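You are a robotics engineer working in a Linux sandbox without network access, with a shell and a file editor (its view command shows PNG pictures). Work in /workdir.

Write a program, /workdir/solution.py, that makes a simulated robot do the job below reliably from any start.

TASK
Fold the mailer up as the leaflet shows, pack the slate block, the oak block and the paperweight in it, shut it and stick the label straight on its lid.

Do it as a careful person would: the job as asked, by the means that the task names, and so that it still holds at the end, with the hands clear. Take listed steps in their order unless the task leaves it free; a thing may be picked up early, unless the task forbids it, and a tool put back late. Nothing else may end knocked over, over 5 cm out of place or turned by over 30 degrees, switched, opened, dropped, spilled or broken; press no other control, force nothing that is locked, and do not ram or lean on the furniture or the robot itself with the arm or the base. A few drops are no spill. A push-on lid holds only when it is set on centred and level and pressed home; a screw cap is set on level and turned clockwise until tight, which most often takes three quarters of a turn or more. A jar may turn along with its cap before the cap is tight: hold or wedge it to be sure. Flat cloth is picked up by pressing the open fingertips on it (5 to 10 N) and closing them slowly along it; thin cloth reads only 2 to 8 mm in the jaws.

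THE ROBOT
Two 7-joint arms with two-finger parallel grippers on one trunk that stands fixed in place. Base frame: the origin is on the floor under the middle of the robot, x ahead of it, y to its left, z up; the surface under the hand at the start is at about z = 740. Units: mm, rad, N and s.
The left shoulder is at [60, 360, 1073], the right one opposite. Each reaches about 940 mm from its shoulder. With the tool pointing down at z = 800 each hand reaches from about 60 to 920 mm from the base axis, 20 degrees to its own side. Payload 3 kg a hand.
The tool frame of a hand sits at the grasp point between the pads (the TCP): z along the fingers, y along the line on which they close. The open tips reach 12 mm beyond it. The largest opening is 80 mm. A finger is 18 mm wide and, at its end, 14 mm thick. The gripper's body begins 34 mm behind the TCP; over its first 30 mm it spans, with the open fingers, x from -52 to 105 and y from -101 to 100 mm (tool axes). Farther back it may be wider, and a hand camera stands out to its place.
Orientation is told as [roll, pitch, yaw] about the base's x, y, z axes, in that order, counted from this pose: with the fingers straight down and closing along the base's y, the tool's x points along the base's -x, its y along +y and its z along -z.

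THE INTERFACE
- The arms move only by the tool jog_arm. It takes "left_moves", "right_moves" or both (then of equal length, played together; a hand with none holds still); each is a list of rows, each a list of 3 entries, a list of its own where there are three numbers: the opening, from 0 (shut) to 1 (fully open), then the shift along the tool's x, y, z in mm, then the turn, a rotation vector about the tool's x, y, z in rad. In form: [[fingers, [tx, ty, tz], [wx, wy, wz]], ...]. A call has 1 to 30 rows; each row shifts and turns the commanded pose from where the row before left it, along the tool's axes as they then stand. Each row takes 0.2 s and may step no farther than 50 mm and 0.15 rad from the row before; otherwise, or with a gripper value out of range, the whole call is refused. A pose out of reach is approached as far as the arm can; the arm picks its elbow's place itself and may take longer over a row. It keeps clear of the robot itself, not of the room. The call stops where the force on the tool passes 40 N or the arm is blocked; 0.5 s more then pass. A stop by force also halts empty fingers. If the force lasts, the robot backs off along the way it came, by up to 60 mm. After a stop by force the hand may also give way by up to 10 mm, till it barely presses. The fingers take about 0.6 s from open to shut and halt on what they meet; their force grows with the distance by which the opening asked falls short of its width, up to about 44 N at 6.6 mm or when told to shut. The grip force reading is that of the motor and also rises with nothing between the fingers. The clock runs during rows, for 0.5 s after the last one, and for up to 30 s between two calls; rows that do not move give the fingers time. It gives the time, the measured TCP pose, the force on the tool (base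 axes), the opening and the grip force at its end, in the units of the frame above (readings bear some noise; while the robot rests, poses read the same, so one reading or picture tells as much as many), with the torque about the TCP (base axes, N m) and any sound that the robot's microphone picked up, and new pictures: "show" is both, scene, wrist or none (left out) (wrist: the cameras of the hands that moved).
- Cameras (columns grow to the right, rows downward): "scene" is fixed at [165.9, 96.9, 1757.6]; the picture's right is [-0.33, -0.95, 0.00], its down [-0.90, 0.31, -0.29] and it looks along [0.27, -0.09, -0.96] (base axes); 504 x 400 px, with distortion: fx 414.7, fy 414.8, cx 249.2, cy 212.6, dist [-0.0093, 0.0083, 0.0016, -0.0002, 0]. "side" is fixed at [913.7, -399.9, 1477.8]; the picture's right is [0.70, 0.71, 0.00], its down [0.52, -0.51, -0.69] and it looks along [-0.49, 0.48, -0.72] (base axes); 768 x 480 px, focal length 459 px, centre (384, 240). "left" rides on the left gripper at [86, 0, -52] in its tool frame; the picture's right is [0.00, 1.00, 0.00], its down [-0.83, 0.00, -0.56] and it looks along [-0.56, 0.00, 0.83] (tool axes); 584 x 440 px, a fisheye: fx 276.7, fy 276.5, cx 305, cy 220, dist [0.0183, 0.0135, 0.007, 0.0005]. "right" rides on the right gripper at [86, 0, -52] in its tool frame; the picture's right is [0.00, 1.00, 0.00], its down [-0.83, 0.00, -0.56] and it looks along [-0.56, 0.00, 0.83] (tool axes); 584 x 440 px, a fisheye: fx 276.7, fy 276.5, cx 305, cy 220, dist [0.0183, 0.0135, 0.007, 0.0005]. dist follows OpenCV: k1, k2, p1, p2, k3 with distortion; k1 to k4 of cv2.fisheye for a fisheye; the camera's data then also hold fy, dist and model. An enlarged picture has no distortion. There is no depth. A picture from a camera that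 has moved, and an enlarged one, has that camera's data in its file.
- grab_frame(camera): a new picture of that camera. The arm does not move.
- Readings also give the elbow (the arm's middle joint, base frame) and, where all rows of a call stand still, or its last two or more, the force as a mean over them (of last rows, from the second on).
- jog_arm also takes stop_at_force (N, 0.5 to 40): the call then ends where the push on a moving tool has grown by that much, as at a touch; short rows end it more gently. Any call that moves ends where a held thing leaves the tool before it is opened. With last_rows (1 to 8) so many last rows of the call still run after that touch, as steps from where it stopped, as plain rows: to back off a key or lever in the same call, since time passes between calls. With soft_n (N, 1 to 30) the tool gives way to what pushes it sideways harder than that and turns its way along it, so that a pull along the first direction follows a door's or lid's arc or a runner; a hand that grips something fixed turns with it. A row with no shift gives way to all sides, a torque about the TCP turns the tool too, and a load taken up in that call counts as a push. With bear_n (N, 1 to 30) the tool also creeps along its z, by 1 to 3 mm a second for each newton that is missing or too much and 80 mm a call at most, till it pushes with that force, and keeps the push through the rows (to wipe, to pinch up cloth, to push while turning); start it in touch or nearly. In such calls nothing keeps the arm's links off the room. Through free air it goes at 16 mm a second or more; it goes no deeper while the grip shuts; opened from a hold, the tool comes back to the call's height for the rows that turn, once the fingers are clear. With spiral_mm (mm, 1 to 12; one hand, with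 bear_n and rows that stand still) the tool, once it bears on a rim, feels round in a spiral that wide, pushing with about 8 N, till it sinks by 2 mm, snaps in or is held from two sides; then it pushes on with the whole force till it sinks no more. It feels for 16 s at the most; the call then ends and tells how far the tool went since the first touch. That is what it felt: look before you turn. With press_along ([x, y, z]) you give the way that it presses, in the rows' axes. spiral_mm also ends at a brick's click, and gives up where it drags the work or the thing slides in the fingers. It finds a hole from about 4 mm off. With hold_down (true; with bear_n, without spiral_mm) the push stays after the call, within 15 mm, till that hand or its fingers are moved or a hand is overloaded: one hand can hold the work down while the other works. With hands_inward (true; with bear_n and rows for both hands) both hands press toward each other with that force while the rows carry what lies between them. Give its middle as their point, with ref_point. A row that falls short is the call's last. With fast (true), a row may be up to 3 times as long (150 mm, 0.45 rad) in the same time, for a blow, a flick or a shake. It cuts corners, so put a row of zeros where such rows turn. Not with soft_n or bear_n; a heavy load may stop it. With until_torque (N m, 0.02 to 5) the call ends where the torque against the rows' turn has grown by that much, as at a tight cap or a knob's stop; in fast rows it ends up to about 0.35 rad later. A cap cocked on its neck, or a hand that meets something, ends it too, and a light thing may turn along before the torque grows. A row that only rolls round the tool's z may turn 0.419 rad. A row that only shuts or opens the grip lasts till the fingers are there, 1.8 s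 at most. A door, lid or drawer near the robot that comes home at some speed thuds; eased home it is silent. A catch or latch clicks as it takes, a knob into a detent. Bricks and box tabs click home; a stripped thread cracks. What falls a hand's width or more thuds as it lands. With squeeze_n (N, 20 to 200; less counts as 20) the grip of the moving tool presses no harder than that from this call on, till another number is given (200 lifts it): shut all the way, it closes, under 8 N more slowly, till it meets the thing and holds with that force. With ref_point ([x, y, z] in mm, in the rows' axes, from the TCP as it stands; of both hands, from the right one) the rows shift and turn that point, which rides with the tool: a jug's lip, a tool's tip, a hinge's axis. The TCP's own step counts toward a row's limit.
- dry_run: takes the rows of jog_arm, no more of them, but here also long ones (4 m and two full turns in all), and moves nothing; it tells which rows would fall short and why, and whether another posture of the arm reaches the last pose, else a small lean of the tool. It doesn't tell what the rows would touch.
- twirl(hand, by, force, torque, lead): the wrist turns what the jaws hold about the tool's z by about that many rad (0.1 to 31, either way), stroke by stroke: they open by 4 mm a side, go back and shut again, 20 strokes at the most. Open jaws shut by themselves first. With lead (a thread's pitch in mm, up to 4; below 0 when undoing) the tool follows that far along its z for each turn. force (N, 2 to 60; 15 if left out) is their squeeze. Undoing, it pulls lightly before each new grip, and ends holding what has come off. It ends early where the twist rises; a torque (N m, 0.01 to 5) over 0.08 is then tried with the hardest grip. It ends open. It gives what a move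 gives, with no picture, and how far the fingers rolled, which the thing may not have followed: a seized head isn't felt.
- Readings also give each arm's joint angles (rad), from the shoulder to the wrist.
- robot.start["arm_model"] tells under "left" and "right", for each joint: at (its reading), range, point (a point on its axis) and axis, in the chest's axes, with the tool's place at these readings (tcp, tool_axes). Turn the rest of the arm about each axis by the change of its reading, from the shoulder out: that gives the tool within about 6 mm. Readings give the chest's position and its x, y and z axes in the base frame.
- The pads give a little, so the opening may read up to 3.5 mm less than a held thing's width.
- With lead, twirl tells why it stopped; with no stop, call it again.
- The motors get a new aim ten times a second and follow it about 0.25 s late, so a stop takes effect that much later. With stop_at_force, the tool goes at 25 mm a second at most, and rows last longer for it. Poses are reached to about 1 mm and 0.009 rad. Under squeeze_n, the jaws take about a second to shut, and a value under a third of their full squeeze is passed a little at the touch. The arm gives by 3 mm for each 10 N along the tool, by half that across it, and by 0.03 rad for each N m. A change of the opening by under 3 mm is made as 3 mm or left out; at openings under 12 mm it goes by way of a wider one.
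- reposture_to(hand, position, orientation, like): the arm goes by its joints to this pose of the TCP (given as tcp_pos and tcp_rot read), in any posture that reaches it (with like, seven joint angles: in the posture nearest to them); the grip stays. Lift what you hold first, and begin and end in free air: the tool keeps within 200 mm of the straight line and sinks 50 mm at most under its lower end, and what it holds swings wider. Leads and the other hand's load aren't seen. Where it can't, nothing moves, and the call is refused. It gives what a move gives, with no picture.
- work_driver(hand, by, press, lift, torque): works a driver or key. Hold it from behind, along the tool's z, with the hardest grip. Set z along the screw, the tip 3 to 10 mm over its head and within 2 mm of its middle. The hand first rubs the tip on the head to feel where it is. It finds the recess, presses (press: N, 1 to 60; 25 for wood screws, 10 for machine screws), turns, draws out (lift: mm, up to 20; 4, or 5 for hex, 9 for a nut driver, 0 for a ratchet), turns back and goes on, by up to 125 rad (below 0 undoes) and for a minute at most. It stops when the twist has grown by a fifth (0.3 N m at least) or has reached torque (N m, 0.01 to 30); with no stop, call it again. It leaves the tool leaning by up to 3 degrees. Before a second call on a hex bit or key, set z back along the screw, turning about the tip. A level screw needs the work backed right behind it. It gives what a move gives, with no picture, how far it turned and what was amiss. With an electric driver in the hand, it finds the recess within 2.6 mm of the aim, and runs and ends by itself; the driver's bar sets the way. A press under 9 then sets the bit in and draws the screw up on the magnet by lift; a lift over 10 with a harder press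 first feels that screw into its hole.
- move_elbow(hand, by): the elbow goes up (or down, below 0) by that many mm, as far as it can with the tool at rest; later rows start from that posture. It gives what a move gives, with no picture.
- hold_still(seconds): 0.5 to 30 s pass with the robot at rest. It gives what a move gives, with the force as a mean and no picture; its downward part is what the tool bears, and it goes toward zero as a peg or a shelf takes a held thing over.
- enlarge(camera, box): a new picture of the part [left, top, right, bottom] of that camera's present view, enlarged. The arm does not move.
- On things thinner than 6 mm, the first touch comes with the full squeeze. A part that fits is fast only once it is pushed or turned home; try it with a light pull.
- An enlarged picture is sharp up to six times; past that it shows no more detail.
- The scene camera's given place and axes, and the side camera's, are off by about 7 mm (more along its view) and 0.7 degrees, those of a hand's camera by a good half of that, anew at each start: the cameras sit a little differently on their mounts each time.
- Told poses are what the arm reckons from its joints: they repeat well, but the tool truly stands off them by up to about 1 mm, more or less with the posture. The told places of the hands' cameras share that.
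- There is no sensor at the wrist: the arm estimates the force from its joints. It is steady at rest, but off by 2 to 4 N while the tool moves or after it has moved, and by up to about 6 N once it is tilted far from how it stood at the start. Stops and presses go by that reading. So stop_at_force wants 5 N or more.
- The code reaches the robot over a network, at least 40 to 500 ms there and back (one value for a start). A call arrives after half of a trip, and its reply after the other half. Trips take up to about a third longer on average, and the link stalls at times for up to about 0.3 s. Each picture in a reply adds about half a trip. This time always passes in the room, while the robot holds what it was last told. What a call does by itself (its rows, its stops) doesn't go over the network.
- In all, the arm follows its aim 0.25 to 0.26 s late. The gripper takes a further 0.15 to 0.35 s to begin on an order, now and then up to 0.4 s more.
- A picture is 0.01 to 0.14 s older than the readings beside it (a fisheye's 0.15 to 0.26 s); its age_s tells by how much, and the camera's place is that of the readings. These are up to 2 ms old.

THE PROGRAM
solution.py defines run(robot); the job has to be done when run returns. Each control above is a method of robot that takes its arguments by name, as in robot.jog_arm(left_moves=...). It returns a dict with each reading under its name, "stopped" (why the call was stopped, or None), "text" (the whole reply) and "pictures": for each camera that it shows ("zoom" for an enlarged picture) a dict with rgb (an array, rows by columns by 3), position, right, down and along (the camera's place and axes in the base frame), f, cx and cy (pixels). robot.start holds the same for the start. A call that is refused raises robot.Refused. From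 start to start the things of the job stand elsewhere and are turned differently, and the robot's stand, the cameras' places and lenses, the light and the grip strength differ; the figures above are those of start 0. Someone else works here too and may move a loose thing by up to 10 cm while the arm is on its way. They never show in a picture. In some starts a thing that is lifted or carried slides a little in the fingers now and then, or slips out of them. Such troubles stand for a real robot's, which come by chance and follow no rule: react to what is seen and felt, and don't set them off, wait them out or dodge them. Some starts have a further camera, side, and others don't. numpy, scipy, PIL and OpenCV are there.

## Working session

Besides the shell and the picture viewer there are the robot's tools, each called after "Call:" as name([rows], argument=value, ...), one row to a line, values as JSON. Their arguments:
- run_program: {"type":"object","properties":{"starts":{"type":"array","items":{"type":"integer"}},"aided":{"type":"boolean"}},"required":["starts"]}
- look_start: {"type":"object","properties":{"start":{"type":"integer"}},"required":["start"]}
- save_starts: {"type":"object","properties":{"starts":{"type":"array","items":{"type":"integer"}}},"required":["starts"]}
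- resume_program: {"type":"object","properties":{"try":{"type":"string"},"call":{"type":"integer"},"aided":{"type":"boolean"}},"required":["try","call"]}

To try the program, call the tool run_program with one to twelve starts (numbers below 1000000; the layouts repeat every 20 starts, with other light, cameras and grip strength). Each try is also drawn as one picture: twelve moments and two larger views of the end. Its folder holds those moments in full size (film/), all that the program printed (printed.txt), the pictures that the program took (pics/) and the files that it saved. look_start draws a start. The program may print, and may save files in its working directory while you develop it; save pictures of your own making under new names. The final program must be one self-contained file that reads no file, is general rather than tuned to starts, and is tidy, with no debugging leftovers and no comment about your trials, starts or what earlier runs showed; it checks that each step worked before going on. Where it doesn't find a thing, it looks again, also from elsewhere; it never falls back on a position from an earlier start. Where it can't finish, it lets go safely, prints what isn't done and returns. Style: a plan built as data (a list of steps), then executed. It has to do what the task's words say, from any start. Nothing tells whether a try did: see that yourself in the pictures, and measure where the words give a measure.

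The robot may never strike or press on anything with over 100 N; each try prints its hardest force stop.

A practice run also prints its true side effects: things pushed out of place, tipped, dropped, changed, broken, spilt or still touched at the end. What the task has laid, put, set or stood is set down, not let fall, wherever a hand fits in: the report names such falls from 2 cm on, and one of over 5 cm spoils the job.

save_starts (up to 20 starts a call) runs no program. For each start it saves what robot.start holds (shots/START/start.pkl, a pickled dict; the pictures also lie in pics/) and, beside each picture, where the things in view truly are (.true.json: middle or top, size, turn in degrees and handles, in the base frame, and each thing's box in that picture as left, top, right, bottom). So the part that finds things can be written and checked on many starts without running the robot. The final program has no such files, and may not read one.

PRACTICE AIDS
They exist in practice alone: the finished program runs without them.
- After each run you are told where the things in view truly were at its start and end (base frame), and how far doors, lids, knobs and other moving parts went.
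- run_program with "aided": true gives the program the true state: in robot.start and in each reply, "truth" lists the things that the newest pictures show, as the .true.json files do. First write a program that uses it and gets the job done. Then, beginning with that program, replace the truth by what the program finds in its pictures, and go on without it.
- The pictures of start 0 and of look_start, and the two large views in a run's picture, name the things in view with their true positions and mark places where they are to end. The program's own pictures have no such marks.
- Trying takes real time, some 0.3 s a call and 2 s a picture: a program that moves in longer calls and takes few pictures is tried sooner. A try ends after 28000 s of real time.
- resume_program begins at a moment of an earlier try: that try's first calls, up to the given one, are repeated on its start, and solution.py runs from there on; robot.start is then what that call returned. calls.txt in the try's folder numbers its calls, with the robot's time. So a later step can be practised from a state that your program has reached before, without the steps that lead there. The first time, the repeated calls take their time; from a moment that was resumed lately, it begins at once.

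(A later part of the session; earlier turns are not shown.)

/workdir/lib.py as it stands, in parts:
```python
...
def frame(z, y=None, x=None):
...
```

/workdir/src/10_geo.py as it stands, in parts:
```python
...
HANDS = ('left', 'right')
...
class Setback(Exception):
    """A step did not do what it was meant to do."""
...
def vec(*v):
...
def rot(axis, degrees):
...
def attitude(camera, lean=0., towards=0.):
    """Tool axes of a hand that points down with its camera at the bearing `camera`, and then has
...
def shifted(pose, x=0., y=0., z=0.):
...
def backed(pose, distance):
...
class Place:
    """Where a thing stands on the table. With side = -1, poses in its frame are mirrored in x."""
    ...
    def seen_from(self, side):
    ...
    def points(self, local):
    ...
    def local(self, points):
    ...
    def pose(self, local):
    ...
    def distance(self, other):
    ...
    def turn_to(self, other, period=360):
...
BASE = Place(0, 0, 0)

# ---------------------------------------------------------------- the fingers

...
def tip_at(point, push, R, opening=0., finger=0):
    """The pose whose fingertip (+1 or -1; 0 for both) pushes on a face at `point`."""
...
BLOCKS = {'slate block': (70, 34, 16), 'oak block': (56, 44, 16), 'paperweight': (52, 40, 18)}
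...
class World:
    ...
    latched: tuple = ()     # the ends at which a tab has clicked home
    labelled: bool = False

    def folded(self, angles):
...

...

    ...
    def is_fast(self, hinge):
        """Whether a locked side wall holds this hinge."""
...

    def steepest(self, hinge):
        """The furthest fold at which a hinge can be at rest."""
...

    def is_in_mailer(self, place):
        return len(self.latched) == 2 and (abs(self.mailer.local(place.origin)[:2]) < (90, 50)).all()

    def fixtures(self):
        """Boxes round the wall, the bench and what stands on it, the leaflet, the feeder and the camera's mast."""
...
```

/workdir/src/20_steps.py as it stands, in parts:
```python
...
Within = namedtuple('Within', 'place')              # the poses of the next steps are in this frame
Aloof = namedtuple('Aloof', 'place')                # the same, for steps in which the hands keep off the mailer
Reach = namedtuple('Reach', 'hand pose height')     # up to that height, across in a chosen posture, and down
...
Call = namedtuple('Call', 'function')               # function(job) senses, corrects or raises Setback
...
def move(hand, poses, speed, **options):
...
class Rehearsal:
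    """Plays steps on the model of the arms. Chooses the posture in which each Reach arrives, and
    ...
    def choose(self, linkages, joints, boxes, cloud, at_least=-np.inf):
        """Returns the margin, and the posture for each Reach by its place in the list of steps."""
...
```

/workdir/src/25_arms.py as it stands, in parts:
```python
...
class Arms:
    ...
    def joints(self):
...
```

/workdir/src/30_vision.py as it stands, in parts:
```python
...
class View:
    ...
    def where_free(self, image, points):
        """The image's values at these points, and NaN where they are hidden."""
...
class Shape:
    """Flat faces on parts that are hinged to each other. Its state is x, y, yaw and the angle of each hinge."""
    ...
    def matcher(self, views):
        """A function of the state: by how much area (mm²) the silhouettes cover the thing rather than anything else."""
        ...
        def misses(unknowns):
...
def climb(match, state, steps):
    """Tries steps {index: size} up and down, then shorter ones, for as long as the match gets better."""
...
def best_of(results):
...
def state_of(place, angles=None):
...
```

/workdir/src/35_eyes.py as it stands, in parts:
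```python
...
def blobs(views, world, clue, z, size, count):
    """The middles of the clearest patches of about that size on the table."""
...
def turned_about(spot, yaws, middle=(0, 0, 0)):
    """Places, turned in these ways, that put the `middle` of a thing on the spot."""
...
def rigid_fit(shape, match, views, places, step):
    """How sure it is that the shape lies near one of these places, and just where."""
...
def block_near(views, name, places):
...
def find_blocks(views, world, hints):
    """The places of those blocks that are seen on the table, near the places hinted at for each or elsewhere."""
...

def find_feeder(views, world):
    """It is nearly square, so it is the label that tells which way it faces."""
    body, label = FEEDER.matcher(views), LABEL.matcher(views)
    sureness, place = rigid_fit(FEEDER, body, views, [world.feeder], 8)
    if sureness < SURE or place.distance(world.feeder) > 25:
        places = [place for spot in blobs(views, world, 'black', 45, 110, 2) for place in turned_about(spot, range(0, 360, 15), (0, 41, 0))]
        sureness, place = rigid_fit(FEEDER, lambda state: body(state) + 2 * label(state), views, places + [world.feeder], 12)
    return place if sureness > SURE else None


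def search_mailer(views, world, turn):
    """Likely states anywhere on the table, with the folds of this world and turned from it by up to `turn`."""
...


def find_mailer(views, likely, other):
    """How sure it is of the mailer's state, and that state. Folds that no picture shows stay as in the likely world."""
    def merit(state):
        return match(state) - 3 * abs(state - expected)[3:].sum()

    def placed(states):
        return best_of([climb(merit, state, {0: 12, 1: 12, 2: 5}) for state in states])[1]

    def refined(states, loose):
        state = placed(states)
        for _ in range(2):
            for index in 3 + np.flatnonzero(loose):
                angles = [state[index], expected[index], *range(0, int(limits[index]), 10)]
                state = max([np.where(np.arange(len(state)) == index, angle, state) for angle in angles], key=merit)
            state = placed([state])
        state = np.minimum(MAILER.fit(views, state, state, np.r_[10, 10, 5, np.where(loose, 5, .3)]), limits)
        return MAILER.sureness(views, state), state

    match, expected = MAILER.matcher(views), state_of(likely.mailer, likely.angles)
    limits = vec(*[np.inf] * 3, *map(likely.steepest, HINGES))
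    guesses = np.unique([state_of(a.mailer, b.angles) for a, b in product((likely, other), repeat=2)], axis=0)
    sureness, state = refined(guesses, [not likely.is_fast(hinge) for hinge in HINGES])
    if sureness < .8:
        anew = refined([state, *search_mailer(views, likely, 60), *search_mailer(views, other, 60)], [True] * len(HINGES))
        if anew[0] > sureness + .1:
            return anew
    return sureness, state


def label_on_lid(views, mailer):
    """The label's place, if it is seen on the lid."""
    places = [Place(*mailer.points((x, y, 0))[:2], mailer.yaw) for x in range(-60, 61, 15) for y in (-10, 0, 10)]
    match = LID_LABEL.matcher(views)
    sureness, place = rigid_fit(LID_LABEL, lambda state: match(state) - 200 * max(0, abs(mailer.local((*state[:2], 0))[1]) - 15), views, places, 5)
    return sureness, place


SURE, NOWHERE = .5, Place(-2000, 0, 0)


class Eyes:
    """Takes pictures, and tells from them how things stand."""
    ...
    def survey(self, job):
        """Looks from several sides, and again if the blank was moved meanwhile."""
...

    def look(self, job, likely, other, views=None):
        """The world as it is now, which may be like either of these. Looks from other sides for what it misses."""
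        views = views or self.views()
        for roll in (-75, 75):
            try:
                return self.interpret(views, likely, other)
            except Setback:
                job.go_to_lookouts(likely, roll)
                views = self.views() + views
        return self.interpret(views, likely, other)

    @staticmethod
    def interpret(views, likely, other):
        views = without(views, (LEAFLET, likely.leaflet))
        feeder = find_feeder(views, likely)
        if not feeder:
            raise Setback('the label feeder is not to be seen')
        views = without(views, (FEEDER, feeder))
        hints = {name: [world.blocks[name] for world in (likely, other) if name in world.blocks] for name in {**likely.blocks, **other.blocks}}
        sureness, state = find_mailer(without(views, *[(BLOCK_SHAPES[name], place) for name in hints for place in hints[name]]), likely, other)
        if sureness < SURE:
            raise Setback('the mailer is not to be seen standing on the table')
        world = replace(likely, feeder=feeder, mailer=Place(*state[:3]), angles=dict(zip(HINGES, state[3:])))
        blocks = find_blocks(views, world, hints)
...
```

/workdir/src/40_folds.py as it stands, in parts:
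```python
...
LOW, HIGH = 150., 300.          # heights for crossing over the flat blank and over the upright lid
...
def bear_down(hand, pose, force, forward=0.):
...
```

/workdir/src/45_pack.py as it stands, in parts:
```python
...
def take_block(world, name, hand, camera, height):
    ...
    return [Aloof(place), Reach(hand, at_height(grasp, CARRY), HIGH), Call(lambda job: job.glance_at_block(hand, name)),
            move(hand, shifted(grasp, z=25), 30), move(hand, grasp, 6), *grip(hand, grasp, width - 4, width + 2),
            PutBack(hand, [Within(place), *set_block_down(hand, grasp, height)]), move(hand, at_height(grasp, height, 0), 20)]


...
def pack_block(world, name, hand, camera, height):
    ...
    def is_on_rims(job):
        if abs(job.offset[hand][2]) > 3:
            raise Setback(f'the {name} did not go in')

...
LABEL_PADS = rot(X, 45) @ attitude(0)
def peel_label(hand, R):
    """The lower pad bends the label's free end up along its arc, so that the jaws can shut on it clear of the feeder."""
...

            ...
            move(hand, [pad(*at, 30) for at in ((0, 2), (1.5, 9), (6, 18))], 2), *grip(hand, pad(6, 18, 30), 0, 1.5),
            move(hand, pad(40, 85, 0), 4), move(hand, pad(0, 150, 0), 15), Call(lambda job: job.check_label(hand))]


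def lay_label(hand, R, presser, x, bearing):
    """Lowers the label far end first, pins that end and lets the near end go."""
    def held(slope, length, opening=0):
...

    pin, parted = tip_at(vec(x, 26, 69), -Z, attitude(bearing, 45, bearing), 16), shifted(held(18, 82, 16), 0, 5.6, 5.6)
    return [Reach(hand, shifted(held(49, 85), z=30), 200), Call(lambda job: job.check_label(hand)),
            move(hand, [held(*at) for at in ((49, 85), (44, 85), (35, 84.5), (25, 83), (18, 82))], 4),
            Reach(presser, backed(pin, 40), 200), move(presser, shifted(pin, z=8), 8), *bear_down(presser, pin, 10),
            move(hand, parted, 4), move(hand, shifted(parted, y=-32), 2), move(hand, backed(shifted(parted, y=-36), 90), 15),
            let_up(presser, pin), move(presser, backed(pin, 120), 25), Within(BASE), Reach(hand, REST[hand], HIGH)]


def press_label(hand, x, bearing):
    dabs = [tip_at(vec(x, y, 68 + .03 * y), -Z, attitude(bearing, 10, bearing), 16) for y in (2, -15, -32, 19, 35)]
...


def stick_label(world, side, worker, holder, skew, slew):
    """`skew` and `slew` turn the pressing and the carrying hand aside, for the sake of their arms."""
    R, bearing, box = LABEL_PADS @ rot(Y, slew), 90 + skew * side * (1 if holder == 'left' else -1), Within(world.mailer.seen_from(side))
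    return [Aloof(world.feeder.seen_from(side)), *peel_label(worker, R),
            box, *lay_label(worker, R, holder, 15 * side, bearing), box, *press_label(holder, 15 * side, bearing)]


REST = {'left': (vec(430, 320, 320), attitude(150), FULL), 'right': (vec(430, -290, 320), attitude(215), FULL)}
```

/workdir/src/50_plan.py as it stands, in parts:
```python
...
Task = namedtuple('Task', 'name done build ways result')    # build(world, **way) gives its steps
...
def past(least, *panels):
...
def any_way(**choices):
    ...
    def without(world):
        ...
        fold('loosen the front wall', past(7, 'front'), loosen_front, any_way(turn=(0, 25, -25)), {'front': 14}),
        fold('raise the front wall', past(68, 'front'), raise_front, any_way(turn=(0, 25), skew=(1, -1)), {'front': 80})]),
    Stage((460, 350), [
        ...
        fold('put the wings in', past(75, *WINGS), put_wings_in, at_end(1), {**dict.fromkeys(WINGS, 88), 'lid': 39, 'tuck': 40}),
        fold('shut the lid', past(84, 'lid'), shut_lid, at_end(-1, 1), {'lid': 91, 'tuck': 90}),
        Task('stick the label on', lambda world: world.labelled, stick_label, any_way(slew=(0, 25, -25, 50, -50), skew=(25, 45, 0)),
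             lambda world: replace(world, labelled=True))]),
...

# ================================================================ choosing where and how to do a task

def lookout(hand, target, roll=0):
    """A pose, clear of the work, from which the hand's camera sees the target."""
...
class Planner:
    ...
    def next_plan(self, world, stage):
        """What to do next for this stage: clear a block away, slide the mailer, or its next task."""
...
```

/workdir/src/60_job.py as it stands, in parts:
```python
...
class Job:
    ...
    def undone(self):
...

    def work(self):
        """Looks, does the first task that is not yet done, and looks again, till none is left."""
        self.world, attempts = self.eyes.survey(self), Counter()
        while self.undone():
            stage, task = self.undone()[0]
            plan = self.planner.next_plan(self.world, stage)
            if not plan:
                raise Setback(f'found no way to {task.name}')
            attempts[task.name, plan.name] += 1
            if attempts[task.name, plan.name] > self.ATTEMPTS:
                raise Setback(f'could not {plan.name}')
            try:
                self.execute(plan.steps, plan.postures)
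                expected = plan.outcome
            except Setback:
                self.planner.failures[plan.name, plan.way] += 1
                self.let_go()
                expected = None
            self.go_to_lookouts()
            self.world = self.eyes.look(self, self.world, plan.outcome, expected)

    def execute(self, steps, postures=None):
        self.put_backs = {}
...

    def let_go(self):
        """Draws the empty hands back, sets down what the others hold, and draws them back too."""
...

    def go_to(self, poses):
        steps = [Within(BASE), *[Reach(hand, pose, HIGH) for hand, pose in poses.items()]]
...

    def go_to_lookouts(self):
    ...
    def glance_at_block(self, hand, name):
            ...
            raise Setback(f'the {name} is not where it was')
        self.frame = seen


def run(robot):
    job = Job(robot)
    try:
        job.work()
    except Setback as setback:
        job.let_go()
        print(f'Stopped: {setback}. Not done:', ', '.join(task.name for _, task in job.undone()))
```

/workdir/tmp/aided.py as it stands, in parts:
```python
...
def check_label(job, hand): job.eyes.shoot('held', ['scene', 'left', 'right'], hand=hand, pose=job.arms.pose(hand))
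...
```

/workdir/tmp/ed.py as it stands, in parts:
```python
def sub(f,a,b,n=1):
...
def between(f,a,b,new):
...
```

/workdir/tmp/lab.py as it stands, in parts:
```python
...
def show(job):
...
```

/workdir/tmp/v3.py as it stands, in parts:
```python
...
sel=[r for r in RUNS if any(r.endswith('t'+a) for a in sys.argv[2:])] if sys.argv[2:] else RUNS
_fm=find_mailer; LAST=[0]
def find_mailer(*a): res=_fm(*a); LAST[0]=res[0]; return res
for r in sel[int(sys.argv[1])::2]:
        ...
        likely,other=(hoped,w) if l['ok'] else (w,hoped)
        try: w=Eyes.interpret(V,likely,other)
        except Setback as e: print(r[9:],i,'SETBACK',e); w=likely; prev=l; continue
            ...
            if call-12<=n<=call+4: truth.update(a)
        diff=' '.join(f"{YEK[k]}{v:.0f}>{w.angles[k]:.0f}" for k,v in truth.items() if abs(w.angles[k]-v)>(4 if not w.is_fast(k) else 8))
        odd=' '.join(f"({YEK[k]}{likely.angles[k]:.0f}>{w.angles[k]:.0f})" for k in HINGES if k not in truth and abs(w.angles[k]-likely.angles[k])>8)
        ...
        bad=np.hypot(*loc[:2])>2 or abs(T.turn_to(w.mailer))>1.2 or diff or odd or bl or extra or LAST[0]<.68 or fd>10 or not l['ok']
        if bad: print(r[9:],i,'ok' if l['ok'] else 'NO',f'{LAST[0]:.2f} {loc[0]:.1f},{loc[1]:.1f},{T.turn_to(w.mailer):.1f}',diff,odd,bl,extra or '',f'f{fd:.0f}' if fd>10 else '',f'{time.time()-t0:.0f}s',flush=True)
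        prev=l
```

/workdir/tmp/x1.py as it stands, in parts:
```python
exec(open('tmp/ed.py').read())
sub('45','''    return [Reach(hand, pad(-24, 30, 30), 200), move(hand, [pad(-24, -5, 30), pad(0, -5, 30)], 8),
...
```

View /workdir/tmp/a.png

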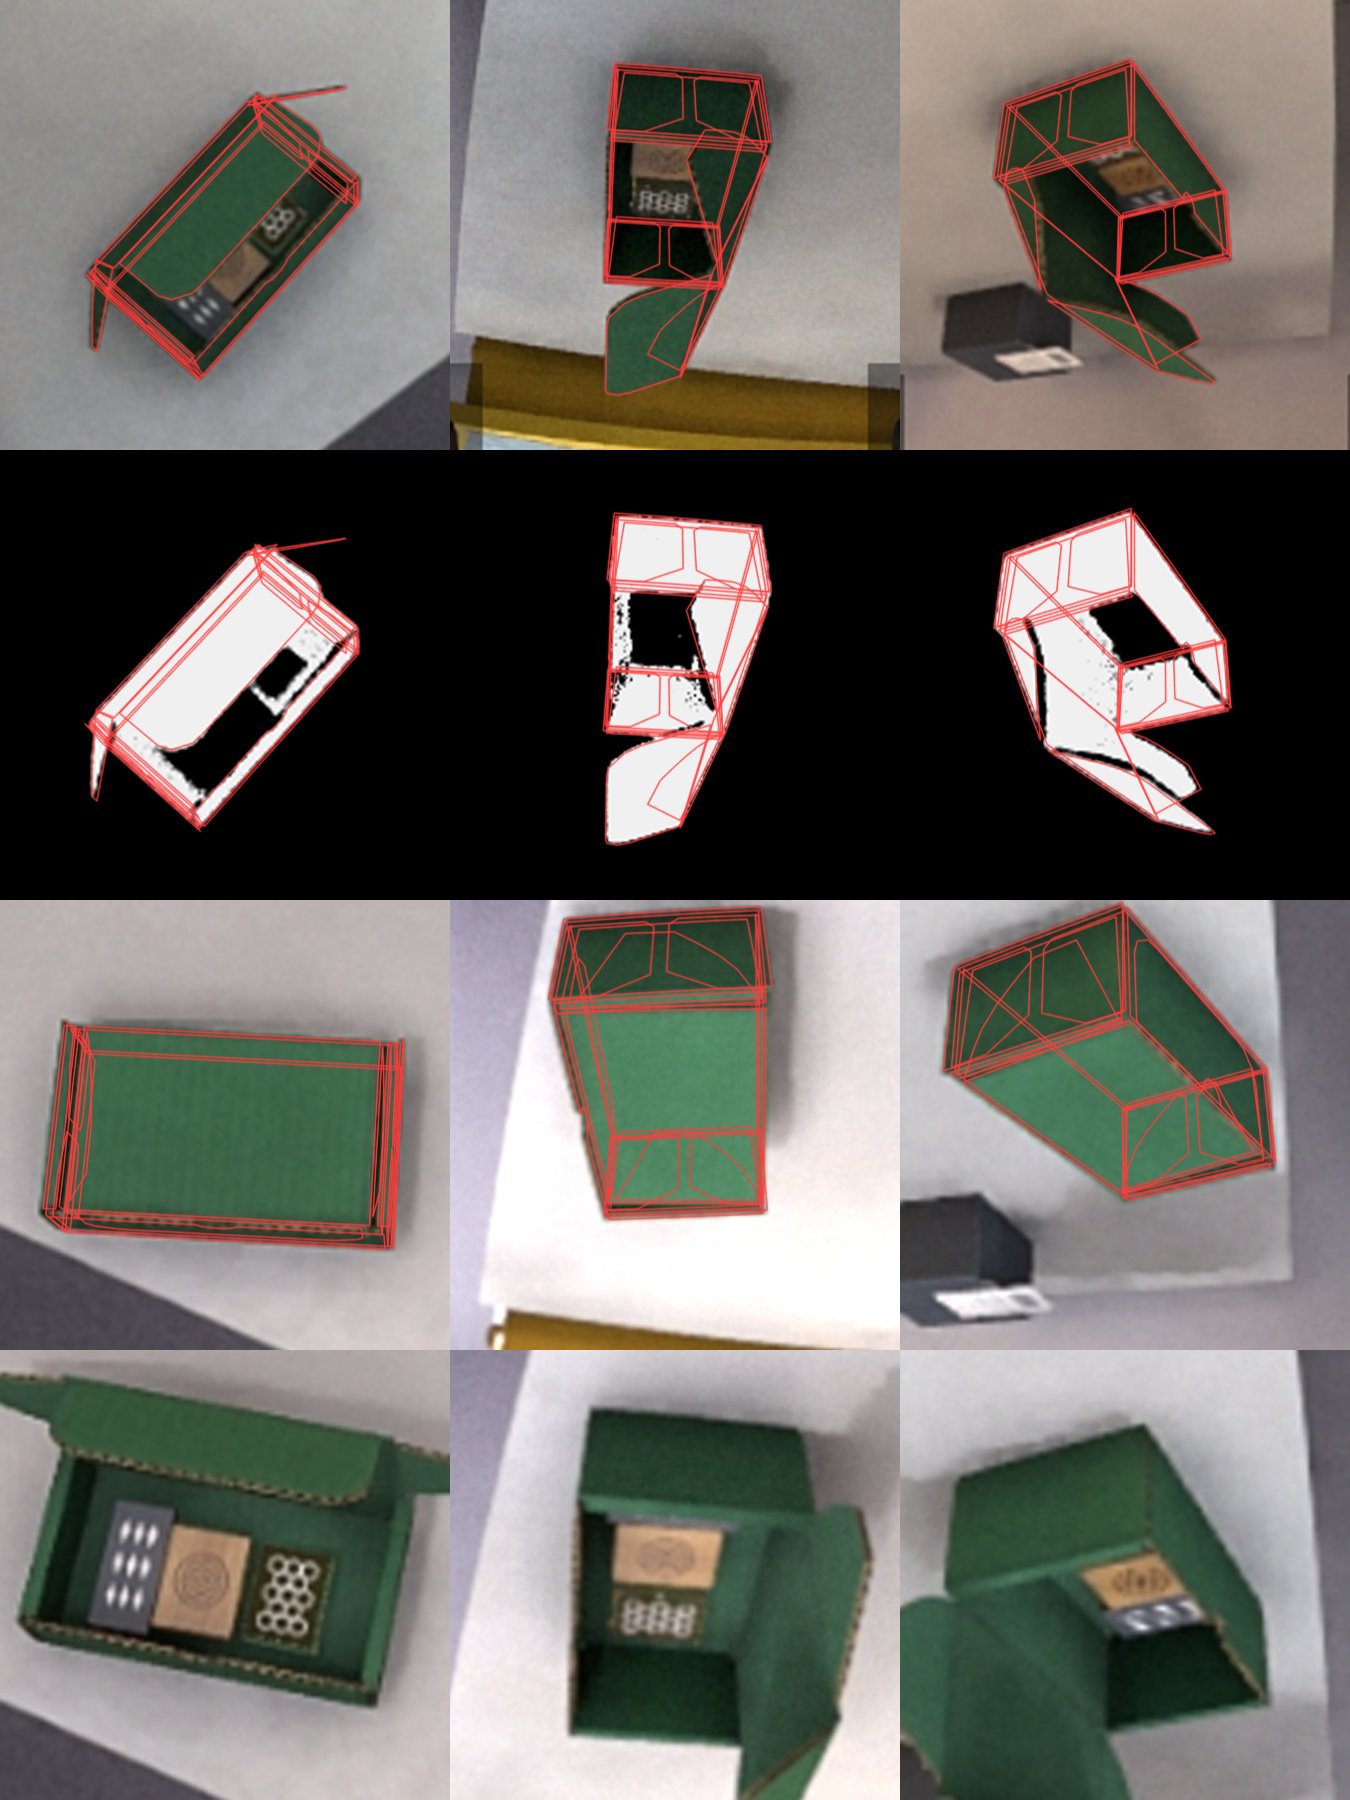

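```bash
cd /workdir && python3 - <<'EOF'
exec(open('tmp/ed.py').read())
between('10','    def steepest(self, hinge):','    def is_in_mailer(','')
sub('10',"    labelled: bool = False\n","    filled: float = 0.      # how much of the mailer's floor is seen to be covered (mm²)\n    label: Place = None     # once it lies on the lid\n    pressed: bool = False   # whether the label has been pressed on\n")
between('35','def find_feeder(','def search_mailer(','''def find_feeder(views, world):
    """It is nearly square, so it is the label that tells which way it faces."""
    body, label = FEEDER.matcher(views), LABEL.matcher(views)
    places = [place for spot in blobs(views, world, 'black', 45, 110, 2) for place in turned_about(spot, range(0, 360, 15), (0, 41, 0))]
    sureness, place = rigid_fit(FEEDER, lambda state: body(state) + 2 * label(state), views, places + [NOWHERE], 12)
    if sureness < SURE:
        raise Setback('the label feeder is not to be seen')
    return place


''')
between('35','def find_mailer(','SURE, ','''def find_mailer(views, likely, other):
    """The mailer's state. Its folds stay as in the likely world unless the pictures clearly show otherwise."""
    def merit(state):
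        return match(state) - np.interp(abs(state - expected)[3:], [0, 30, 130], [0, 450, 750]).sum()

    def placed(states):
        return best_of([climb(merit, state, {0: 12, 1: 12, 2: 5}) for state in states])[1]

    def refined(states, loose):
        state = placed(states)
        for _ in range(2):
            for index in 3 + np.flatnonzero(loose):
                angles = [state[index], expected[index], *range(0, 111, 10)]
                state = max([np.where(np.arange(len(state)) == index, angle, state) for angle in angles], key=merit)
            state = placed([state])
        state = MAILER.fit(views, state, state, np.r_[10, 10, 5, np.where(loose, 3, .5)])
        return MAILER.sureness(views, state), state

    match, expected = MAILER.matcher(views), state_of(likely.mailer, likely.angles)
    guesses = np.unique([state_of(a.mailer, b.angles) for a, b in product((likely, other), repeat=2)], axis=0)
    sureness, state = refined(guesses, [likely.angles[hinge] != other.angles[hinge] or hinge in ('back', 'lid', 'tuck')
                                        and not likely.is_fast(hinge) for hinge in HINGES])
    if sureness < .8:
        anew = refined([state, *search_mailer(views, likely, 60), *search_mailer(views, other, 60)], [True] * len(HINGES))
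        sureness, state = best_of([(sureness, state), (anew[0] - .1, anew[1])])
    if sureness < SURE:
        raise Setback('the mailer is not to be seen standing on the table')
    # A panel that stands square hides within the outline, so its last few degrees cannot be seen.
    steepest = guesses[:, 3:].max(0)
    return Place(*state[:3]), dict(zip(HINGES, np.where((steepest > 80) & (state[3:] > steepest - 14), steepest, state[3:])))


def covered_floor(views, mailer):
    """How much of the floor is hidden by what lies on it (mm²)."""
    floor, view = mailer.points([(x, y, 19) for x in range(-78, 79, 2) for y in range(-36, 37, 2)]), next(v for v in views if v.camera == 'scene')
    return 4 * np.nansum(1 - view.where_free(view.clues['green'].likely, floor))


def label_on_lid(views, mailer):
    """The label's place, if it is seen on the lid."""
    places = [Place(*mailer.points((x, y, 0))[:2], mailer.yaw) for x in range(-45, 46, 15) for y in (-6, 6)]
    sureness, place = rigid_fit(LID_LABEL, LID_LABEL.matcher(views), views, places, 3)
    DEBUG.append((sureness, place))
    return place if sureness > SURE and (abs(mailer.local(place.origin)[:2]) < (70, 30)).all() else None


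DEBUG = []
''')
between('35','    def look(self, job',None,'''    def look(self, job, likely, other, views=None):
        """The world as it is now, which may be like either of these. Looks from other sides for what it misses."""
        views = views or self.views()
        for roll in (-75, 75):
            try:
                return interpret(views, likely, other, strict=True)
            except Setback:
                job.go_to_lookouts(likely, roll)
                views = self.views() + views
        return interpret(views, likely, other, strict=False)

    def block_under(self, hand, name, place):
        sureness, seen = block_near(self.views([hand]), name, [place])
        return Place(seen.x, seen.y, place.yaw + place.turn_to(seen, 180)) if sureness > SURE else None

    def label_under(self, hand, place):
        """The place of the label, if it is on the feeder."""
        views = self.views([hand])
        body, label = FEEDER.matcher(views), LABEL.matcher(views)
        sureness, seen = rigid_fit(LABEL, lambda state: body(state) + 2 * label(state), views, [place], 5)
        DEBUG.append((sureness, seen))
        return seen if sureness > .35 else None
''')
sub('35',"SURE, NOWHERE = .5, Place(-2000, 0, 0)\n",'''def interpret(views, likely, other, strict):
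    """The world that these pictures show. Unless `strict`, a block that was last handled may be hidden where it should be."""
    views = without(views, (LEAFLET, likely.leaflet))
    feeder = find_feeder(views, likely) if likely.feeder is NOWHERE else likely.feeder
    views = without(views, (FEEDER, feeder))
    hints = {name: [world.blocks[name] for world in (likely, other) if name in world.blocks] for name in BLOCKS}
    hints = {name: places for name, places in hints.items() if places}
    mailer, angles = find_mailer(without(views, *[(BLOCK_SHAPES[name], place) for name in hints for place in hints[name]]), likely, other)
    world = replace(likely, feeder=feeder, mailer=mailer, angles=angles, filled=covered_floor(views, mailer))
    world.blocks = find_blocks(views, world, hints)
    for name, places in hints.items():
        if name in world.blocks or len(places) == 1 and world.filled > likely.filled + 400:
            continue
        if places[0] is NOWHERE or strict and likely.blocks.get(name) is not other.blocks.get(name):
            raise Setback(f'the {name} is not to be seen')
        if name in likely.blocks:
            world.blocks[name] = places[0]
    if likely.label or other.label:
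        world.label = label_on_lid(views, mailer)
    return world


SURE, NOWHERE = .5, Place(-2000, 0, 0)
''')
sub('50',"skew=(1, -1)), {'front': 80})","skew=(1, -1)), {'front': 82})")
sub('50',"past(84, 'lid')","past(85, 'lid')")
between('50',"        Task('stick the label on'","# ================================================================ choosing","""        Task('lay the label on', lambda world: world.label, stick_label, any_way(slew=(0, 25, -25, 50, -50), skew=(25, 45, 0)),
             lambda world: replace(world, label=world.mailer)),
        Task('press the label down', lambda world: world.label and world.pressed, press_label,
             [dict(hand=hand, bearing=bearing) for bearing in (-90, -65, -115, 90, 65, 115) for hand in HANDS],
             lambda world: replace(world, pressed=True))]),
]


""")
between('45','def press_label(',"REST = ",'''def stick_label(world, side, worker, holder, skew, slew):
    """`skew` and `slew` turn the pinning and the carrying hand aside, for the sake of their arms."""
    R, bearing = LABEL_PADS @ rot(Y, slew), 90 + skew * side * (1 if holder == 'left' else -1)
    return [Aloof(world.feeder.seen_from(side)), *peel_label(worker, R),
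            Within(world.mailer.seen_from(side)), *lay_label(worker, R, holder, 15 * side, bearing)]


def press_label(world, hand, bearing):
    dabs = [tip_at(vec(0, y, 68 + .03 * y), -Z, attitude(bearing, 10, bearing), 16) for y in (17, 1, -15, -31, 33)]
    return [Within(world.label), Reach(hand, shifted(dabs[0], z=25), HIGH),
            *[step for dab in dabs for step in (move(hand, shifted(dab, z=7), 8), *bear_down(hand, dab, 9), move(hand, shifted(dab, z=7), 5))]]


''')
sub('45',"""Reach(hand, shifted(held(49, 85), z=30), 200), Call(lambda job: job.check_label(hand)),
""","""Reach(hand, shifted(held(49, 85), z=30), 200),
""")
sub('45',"move(presser, backed(pin, 120), 25), Within(BASE), Reach(hand, REST[hand], HIGH)]","move(presser, backed(pin, 120), 25)]")
sub('45',"move(hand, grasp, 6), *grip","move(hand, grasp, 4), *grip")
sub('45',"abs(job.offset[hand][2]) > 3","not -3 < job.offset[hand][2] < 8")
sub('45',"Call(lambda job: job.check_label(hand))","Call(lambda job: job.check_feeder(hand))")
between('60','    def work(self):','    def execute(','''    def work(self):
        """Looks, does the first task that is not yet done, and looks again, till none is left."""
        self.world, attempts = self.eyes.survey(self), Counter()
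        while self.undone():
            stage, task = self.undone()[0]
            plan = self.planner.next_plan(self.world, stage)
            if not plan:
                raise Setback(f'found no way to {task.name}')
            attempts[task.name, plan.name] += 1
            if attempts[task.name, plan.name] > self.ATTEMPTS:
                raise Setback(f'could not {plan.name}')
            try:
                self.execute(plan.steps, plan.postures)
                likely, other = plan.outcome, self.world
            except Setback:
                self.planner.failures[plan.name, plan.way] += 1
                self.let_go()
                likely, other = self.world, plan.outcome
            self.go_to_lookouts(likely)
            self.world = self.eyes.look(self, likely, other)

''')
between('60','    def go_to(self, poses):','    # -----------------------','''    def go_to_lookouts(self, world, roll=0):
        poses = {hand: lookout(hand, world.mailer, roll) for hand in HANDS}
        steps = [Within(BASE), *[Reach(hand, pose, HIGH) for hand, pose in poses.items()
                                 if np.linalg.norm(self.arms.aim[hand][0] - BASE.points(pose[0])) > 20
                                 or abs(self.arms.aim[hand][1] - pose[1]).max() > .3]]
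        postures = Rehearsal(steps, self.arms.aim).choose(self.linkages, self.arms.joints(), world.fixtures(), cKDTree(np.zeros((1, 3))))[1]
        if not postures:
            raise Setback('a hand could not get out of the way')
        self.execute(steps, postures)

''')
sub('60','''        self.frame = seen

''','''        self.frame = seen

    def glance_at_label(self, hand):
        seen = self.eyes.label_under(hand, self.frame)
        if not seen or seen.distance(self.frame) > 20 or abs(self.frame.turn_to(seen)) > 10:
            self.world = replace(self.world, feeder=NOWHERE)
            raise Setback('the label is not where it was')
        self.frame = seen.seen_from(self.frame.side)

    def check_feeder(self, hand):
        if self.eyes.label_under(hand, self.frame):
            raise Setback('the label stayed on the feeder')

''')
sub('./tmp/v3.py',"try: w=Eyes.interpret(V,likely,other)","if any(m['tag']=='label' for m in L[:i]): likely=replace(likely,label=likely.mailer)\n        f0=w.filled\n        try: w=interpret(V,likely,other,True)")
sub('./tmp/v3.py',"_fm=find_mailer; LAST=[0]\ndef find_mailer(*a): res=_fm(*a); LAST[0]=res[0]; return res","LAST=[0]; _su=Shape.sureness\ndef su(s,*a):\n    res=_su(s,*a)\n    if s is MAILER: LAST[0]=res\n    return res\nShape.sureness=su")
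sub('./tmp/v3.py',"        if bad: print(","        if likely.label: print('   label',f'{DEBUG[-1][0]:.2f}',pl(w.label),pl(tplace(l,'label')))\n        if len(w.blocks)<3 and abs(w.filled-f0)>300 and w.angles['tuck']<20: print(f'   filled {f0:.0f}>{w.filled:.0f}')\n        if bad: print(")
sub('./tmp/v3.py',"(4 if not w.is_fast(k) else 8)","(4 if isinstance(k,str) else 13)")
EOF
(python3 tmp/v3.py 0 > tmp/o0 2>&1 & python3 tmp/v3.py 1 > tmp/o1 2>&1; wait); cat tmp/o0 tmp/o1 | grep -v Warn
```

```text
0 11 ok 0.92 -0.2,0.4,-0.1 L12>3     2s
0 12 NO 0.92 -0.5,0.2,-0.2      1s
0 18 NO 0.93 0.3,0.8,0.7 F80>89     3s
0 19 NO 0.91 1.0,-0.5,0.7 F80>89     3s
0 20 ok 0.87 -0.6,-0.8,0.2 F80>89     2s
0 21 NO 0.67 25.1,2.2,0.7 rI71>3 rT35>62 B69>89 F79>67 L20>6 (rO37>69) (lBe-1>11) (lO0>20) (lLw0>58)    11s
13 11 ok 0.92 -0.3,1.1,-0.4 L12>4     2s
13 17 NO 0.93 0.1,0.6,-0.4 F81>89     2s
13 18 NO 0.91 0.5,-0.2,-0.1 F81>89     2s
13 19 ok 0.93 0.8,-0.6,0.1 F81>89     2s
13 20 NO 0.92 0.6,-0.2,-0.3 F81>89     2s
13 21 ok 0.92 0.4,-2.4,-0.1 F81>89     2s
13 22 ok 0.91 0.5,-2.2,-0.4 rI64>90 rT40>64 B74>70 F80>89     4s
13 23 ok 0.89 0.5,0.3,0.3 F82>89 rI64>90 rT40>64 (L5>-5)    2s
13 24 ok 0.92 0.2,-0.7,-0.4 F82>89 rI64>90 rT40>64     2s
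13 25 ok 0.90 2.5,-4.7,0.3 lI64>90 lT41>90 F82>89 rI63>90 rT39>64     3s
13 26 NO 0.85 2.6,-5.2,0.4 lI64>90 F82>89 lT41>90 rI63>90 rT39>64 B69>64     2s
13 27 NO 0.85 2.4,-6.0,0.3 lI64>90 F82>89 lT40>90 rI63>90 rT39>64 B70>64     2s
13 28 NO 0.84 4.4,-6.1,0.5 lI64>90 F82>89 lT40>90 rI64>90 rT39>64 B71>65     2s
13 29 NO 0.84 3.8,-5.9,0.6 lI64>90 F82>89 lT40>90 rI63>90 rT39>63 B71>65     1s
21 11 ok 0.92 -0.1,1.0,0.1 L13>3     2s
21 21 NO 0.89 0.0,0.8,0.6      1s
   filled 57>2721
   filled 2721>5317
   filled 5317>7492
21 34 NO 0.90 0.8,1.6,0.3      1s
21 35 ok 0.88 3.9,22.7,6.2      1s
29 9 SETBACK the oak block is not to be seen
29 11 ok 0.90 0.1,0.1,-0.6 L12>3     3s
29 13 ok 0.91 0.6,0.9,-0.2   o5,-1   2s
29 16 NO 0.87 0.6,1.5,0.0 F81>89 B79>89     3s
29 17 ok 0.84 0.6,-0.0,-0.1 F81>89 B77>89  o6,0   2s
29 18 NO 0.62 15.8,69.0,0.5 B71>3 K30>60 L7>90 F81>67 (rO49>90) (lO0>48) o7,89   6s
29 19 NO 0.65 14.9,68.7,0.5 F81>68 K30>60 L7>90 B71>2  o7,-90   6s
29 20 NO 0.63 14.7,68.6,0.5 F81>68 K30>60 L7>90 B71>3  o7,89   6s
29 21 NO 0.64 14.2,68.7,0.4 F81>68 K30>60 L7>90 B71>2  o7,-90   6s
36 5 NO 0.94 -0.2,-1.1,-0.2      1s
36 12 NO 0.94 -0.3,-0.3,-0.2      2s
36 13 NO 0.94 -0.3,-0.4,-0.2      1s
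36 15 SETBACK the paperweight is not to be seen
36 16 ok 0.94 0.4,-0.3,-0.1   p9,89   2s
36 17 ok 0.93 0.4,0.1,-0.2 L12>3  p9,89   2s
36 19 ok 0.94 0.1,-0.2,-0.2   p9,-89   1s
36 21 SETBACK the paperweight is not to be seen
   filled 116>2867
   filled 2867>5432
   filled 5432>7607
27 5 ok 0.94 0.2,-0.8,0.1 F83>91     2s
27 7 ok 0.94 0.3,-1.0,0.1 F83>91     2s
27 9 ok 0.94 0.1,-0.9,0.1 F83>91     2s
27 10 ok 0.91 -1.0,-0.7,-0.1 F83>91     2s
27 11 ok 0.88 -0.8,-1.0,-0.0 L13>4 F83>91     2s
27 12 ok 0.91 -0.9,-0.8,-0.1 F83>91     2s
27 13 ok 0.91 -0.5,-1.2,0.1 F83>91     2s
27 14 ok 0.90 -0.4,-1.2,0.2 F83>91     2s
   filled 76>2570
27 22 NO 0.86 -1.8,0.1,0.0      2s
   filled 2574>5258
   filled 5258>7357
27 34 ok 0.92 -2.1,-1.1,0.0      1s
   label 0.91 (548,25,-88) (549,24,-88)
27 38 ok 0.72 -2.0,-0.5,0.1      4s
38 5 ok 0.93 -0.6,-0.0,-0.3 F83>88     1s
38 7 ok 0.93 -0.7,0.0,-0.3 F83>88     1s
38 8 ok 0.95 -0.4,-0.4,-0.0 F82>88     1s
38 9 ok 0.94 -0.8,-1.1,-0.3 L12>4 F82>88     1s
38 10 ok 0.92 -0.3,0.3,-0.0 F83>88     1s
38 11 ok 0.93 -0.5,0.4,-0.1 F82>88     1s
38 12 ok 0.93 -0.7,0.1,-0.1 F82>88 K13>2     1s
   filled 54>2780
38 22 NO 0.87 -0.4,0.2,-0.1      1s
   filled 2758>5425
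   filled 5425>7452
38 31 ok 0.88 0.3,0.9,-0.0 L46>39     1s
   label 0.92 (498,82,-70) (499,81,-70)
44 4 NO 0.95 -0.7,-0.9,0.4      1s
44 12 ok 0.92 -1.0,0.4,0.4 L12>3     1s
44 17 ok 0.94 -0.7,0.2,0.0 K13>2     1s
44 21 ok 0.88 -0.8,-1.0,0.1 lO6>37     1s
   filled 39>2741
   filled 2741>5421
   filled 5421>7630
44 31 ok 0.71 0.2,0.0,0.3 K49>45     4s
   label 0.92 (480,-11,-85) (480,-11,-85)
12 11 ok 0.93 0.0,-0.3,-0.5 L13>3     2s
12 15 ok 0.90 0.1,-2.0,0.0      3s
12 18 NO 0.91 1.1,-0.1,-0.2 lI59>10 lT56>90     2s
12 19 NO 0.91 1.6,-0.2,-0.3 lI55>20 lT56>90     2s
12 20 NO 0.91 1.1,-0.1,0.1 lI60>16 lT56>90     2s
12 21 NO 0.91 0.8,0.2,-0.1 lI57>23 lT56>90     2s
12 22 NO 0.91 1.3,0.2,0.2 lI58>22 lT56>90     2s
8 10 NO 0.95 0.3,-1.6,-0.8 F66>83     2s
8 12 NO 0.94 0.6,-0.4,-0.7      2s
8 13 ok 0.93 1.0,-1.0,-0.4 L12>3     2s
8 16 NO 0.94 0.0,-0.5,-0.4 F82>89     2s
8 17 NO 0.94 -1.2,-1.3,-0.3 F82>89     2s
8 18 NO 0.93 -1.8,-1.4,-0.1 F82>89     2s
8 19 ok 0.94 -0.3,-2.5,-0.6 F82>89     2s
8 20 NO 0.94 -1.4,-0.9,-0.8 F82>89     2s
8 21 NO 0.93 -1.7,-1.0,-0.3 F82>89     2s
8 22 ok 0.94 -0.8,-2.0,-0.7 F82>89     2s
23 11 ok 0.92 1.1,-0.5,-0.3 L12>3     2s
23 17 NO 0.91 0.2,-0.2,-0.1 rI65>-1 rT43>90 F81>89 rFe88>3 B80>89     3s
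23 18 NO 0.87 1.0,-1.6,-0.5 B79>89 rI65>-4 K-19>-14 F81>89     2s
23 19 NO 0.85 1.3,-0.6,-0.1 B80>89 rI65>-4 F81>89 rT43>90 rFe92>0     2s
23 20 NO 0.87 1.3,-1.4,-0.1 B80>89 rI65>-4 F81>89     2s
23 21 NO 0.88 1.0,-1.5,-0.1 B80>89 rI65>-3 F81>89     2s
31 4 ok 0.93 1.1,0.4,-0.2  (F14>2)    2s
31 5 ok 0.93 0.6,-0.0,0.3  (F80>2)    2s
31 16 NO 0.93 0.8,0.0,0.3      1s
31 17 NO 0.93 0.8,0.0,0.3      1s
31 18 NO 0.93 0.8,0.0,0.3      1s
31 19 NO 0.93 0.8,-0.0,0.3      1s
31 20 NO 0.93 0.8,-0.0,0.3      1s
22 8 ok 0.94 0.2,0.3,0.5 L13>4     2s
22 12 ok 0.93 0.4,0.5,0.1 K13>2     1s
   filled 137>2861
   filled 2861>5429
   filled 5429>7599
   label 0.91 (508,43,-76) (508,42,-76)
33 4 ok 0.94 0.6,-0.6,-0.3  (F14>-1)    2s
33 8 NO 0.93 1.2,-0.8,-0.5      2s
33 16 ok 0.92 -1.4,-0.1,0.2 L12>3     2s
33 25 SETBACK the slate block is not to be seen
   filled 13>2704
   filled 2704>5338
   filled 5338>7279
33 34 ok 0.73 -1.5,-0.2,0.3 K49>41     6s
   label 0.92 (490,113,-86) (491,112,-85)
41 11 ok 0.92 -0.3,0.5,0.2 L12>5     2s
41 14 ok 0.91 0.6,0.5,0.0 K13>2     2s
   filled 725>2083
   filled 2083>3430
   filled 3430>4962
   label 0.12 None (461,326,18)
41 34 NO 0.91 -0.6,0.4,0.8      1s
   label 0.01 None (568,437,157)
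```

```bash
cd /workdir && cat > tmp/v2.py <<'EOF'
exec(open('/workdir/tmp/vt.py').read())
tiles=[]
for r,i in (('080_start29',18),('072_start0',21),('080_start21',35),('080_start36',16)):
    L=rec.looks(r); E,w=pickle.load(open(f'/workdir/tmp/cal_{r}.pkl','rb'))
    V=mkviews(L[i],E); T=tplace(L[i],'mailer'); print(r,L[i]['things']['mailer'],brief(L[i]['seen']))
    for v in V:
        if r[-2:]=='36': P=tplace(L[i],'paperweight'); tiles.append(crop(v,[(BLOCK_SHAPES['paperweight'],state_of(P))],P.origin,200,380))
        else: tiles.append(crop(v,[(MAILER,state_of(T,{**w.angles,**L[i]['seen']}))],T.points((0,0,50)),520,380))
montage(tiles,3)
EOF
python3 tmp/v2.py
```

```text
080_start29 {'name': 'mailer', 'centre': [449.0, 161.0, 790.0], 'size': [186.0, 103.0, 3.0], 'yaw': -73.0, 'tilt': 71, 'foot_top_z': [741.0, 840.0]} B=67 rBe=87 F=81 rO=38 rFe=87
072_start0 {'name': 'mailer', 'centre': [395.0, -302.0, 754.0], 'size': [186.0, 103.0, 3.0], 'yaw': -2.0, 'tilt': 8, 'foot_top_z': [740.0, 768.0]} K=5 L=20 rI=71 B=69 rT=35 rO=38 F=79 rFe=87 rBe=86
080_start21 {'name': 'mailer', 'centre': [536.0, 59.0, 741.0], 'size': [186.0, 103.0, 3.0], 'yaw': -85.0, 'tilt': 0, 'foot_top_z': [740.0, 743.0]} F=89 rI=87 B=91 K=88 L=92 rLw=88 lI=87 lLw=88
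080_start36 {'name': 'mailer', 'centre': [460.0, -5.0, 742.0], 'size': [186.0, 103.0, 3.0], 'yaw': -90.0, 'tilt': 0, 'foot_top_z': [740.0, 743.0]} F=80
```

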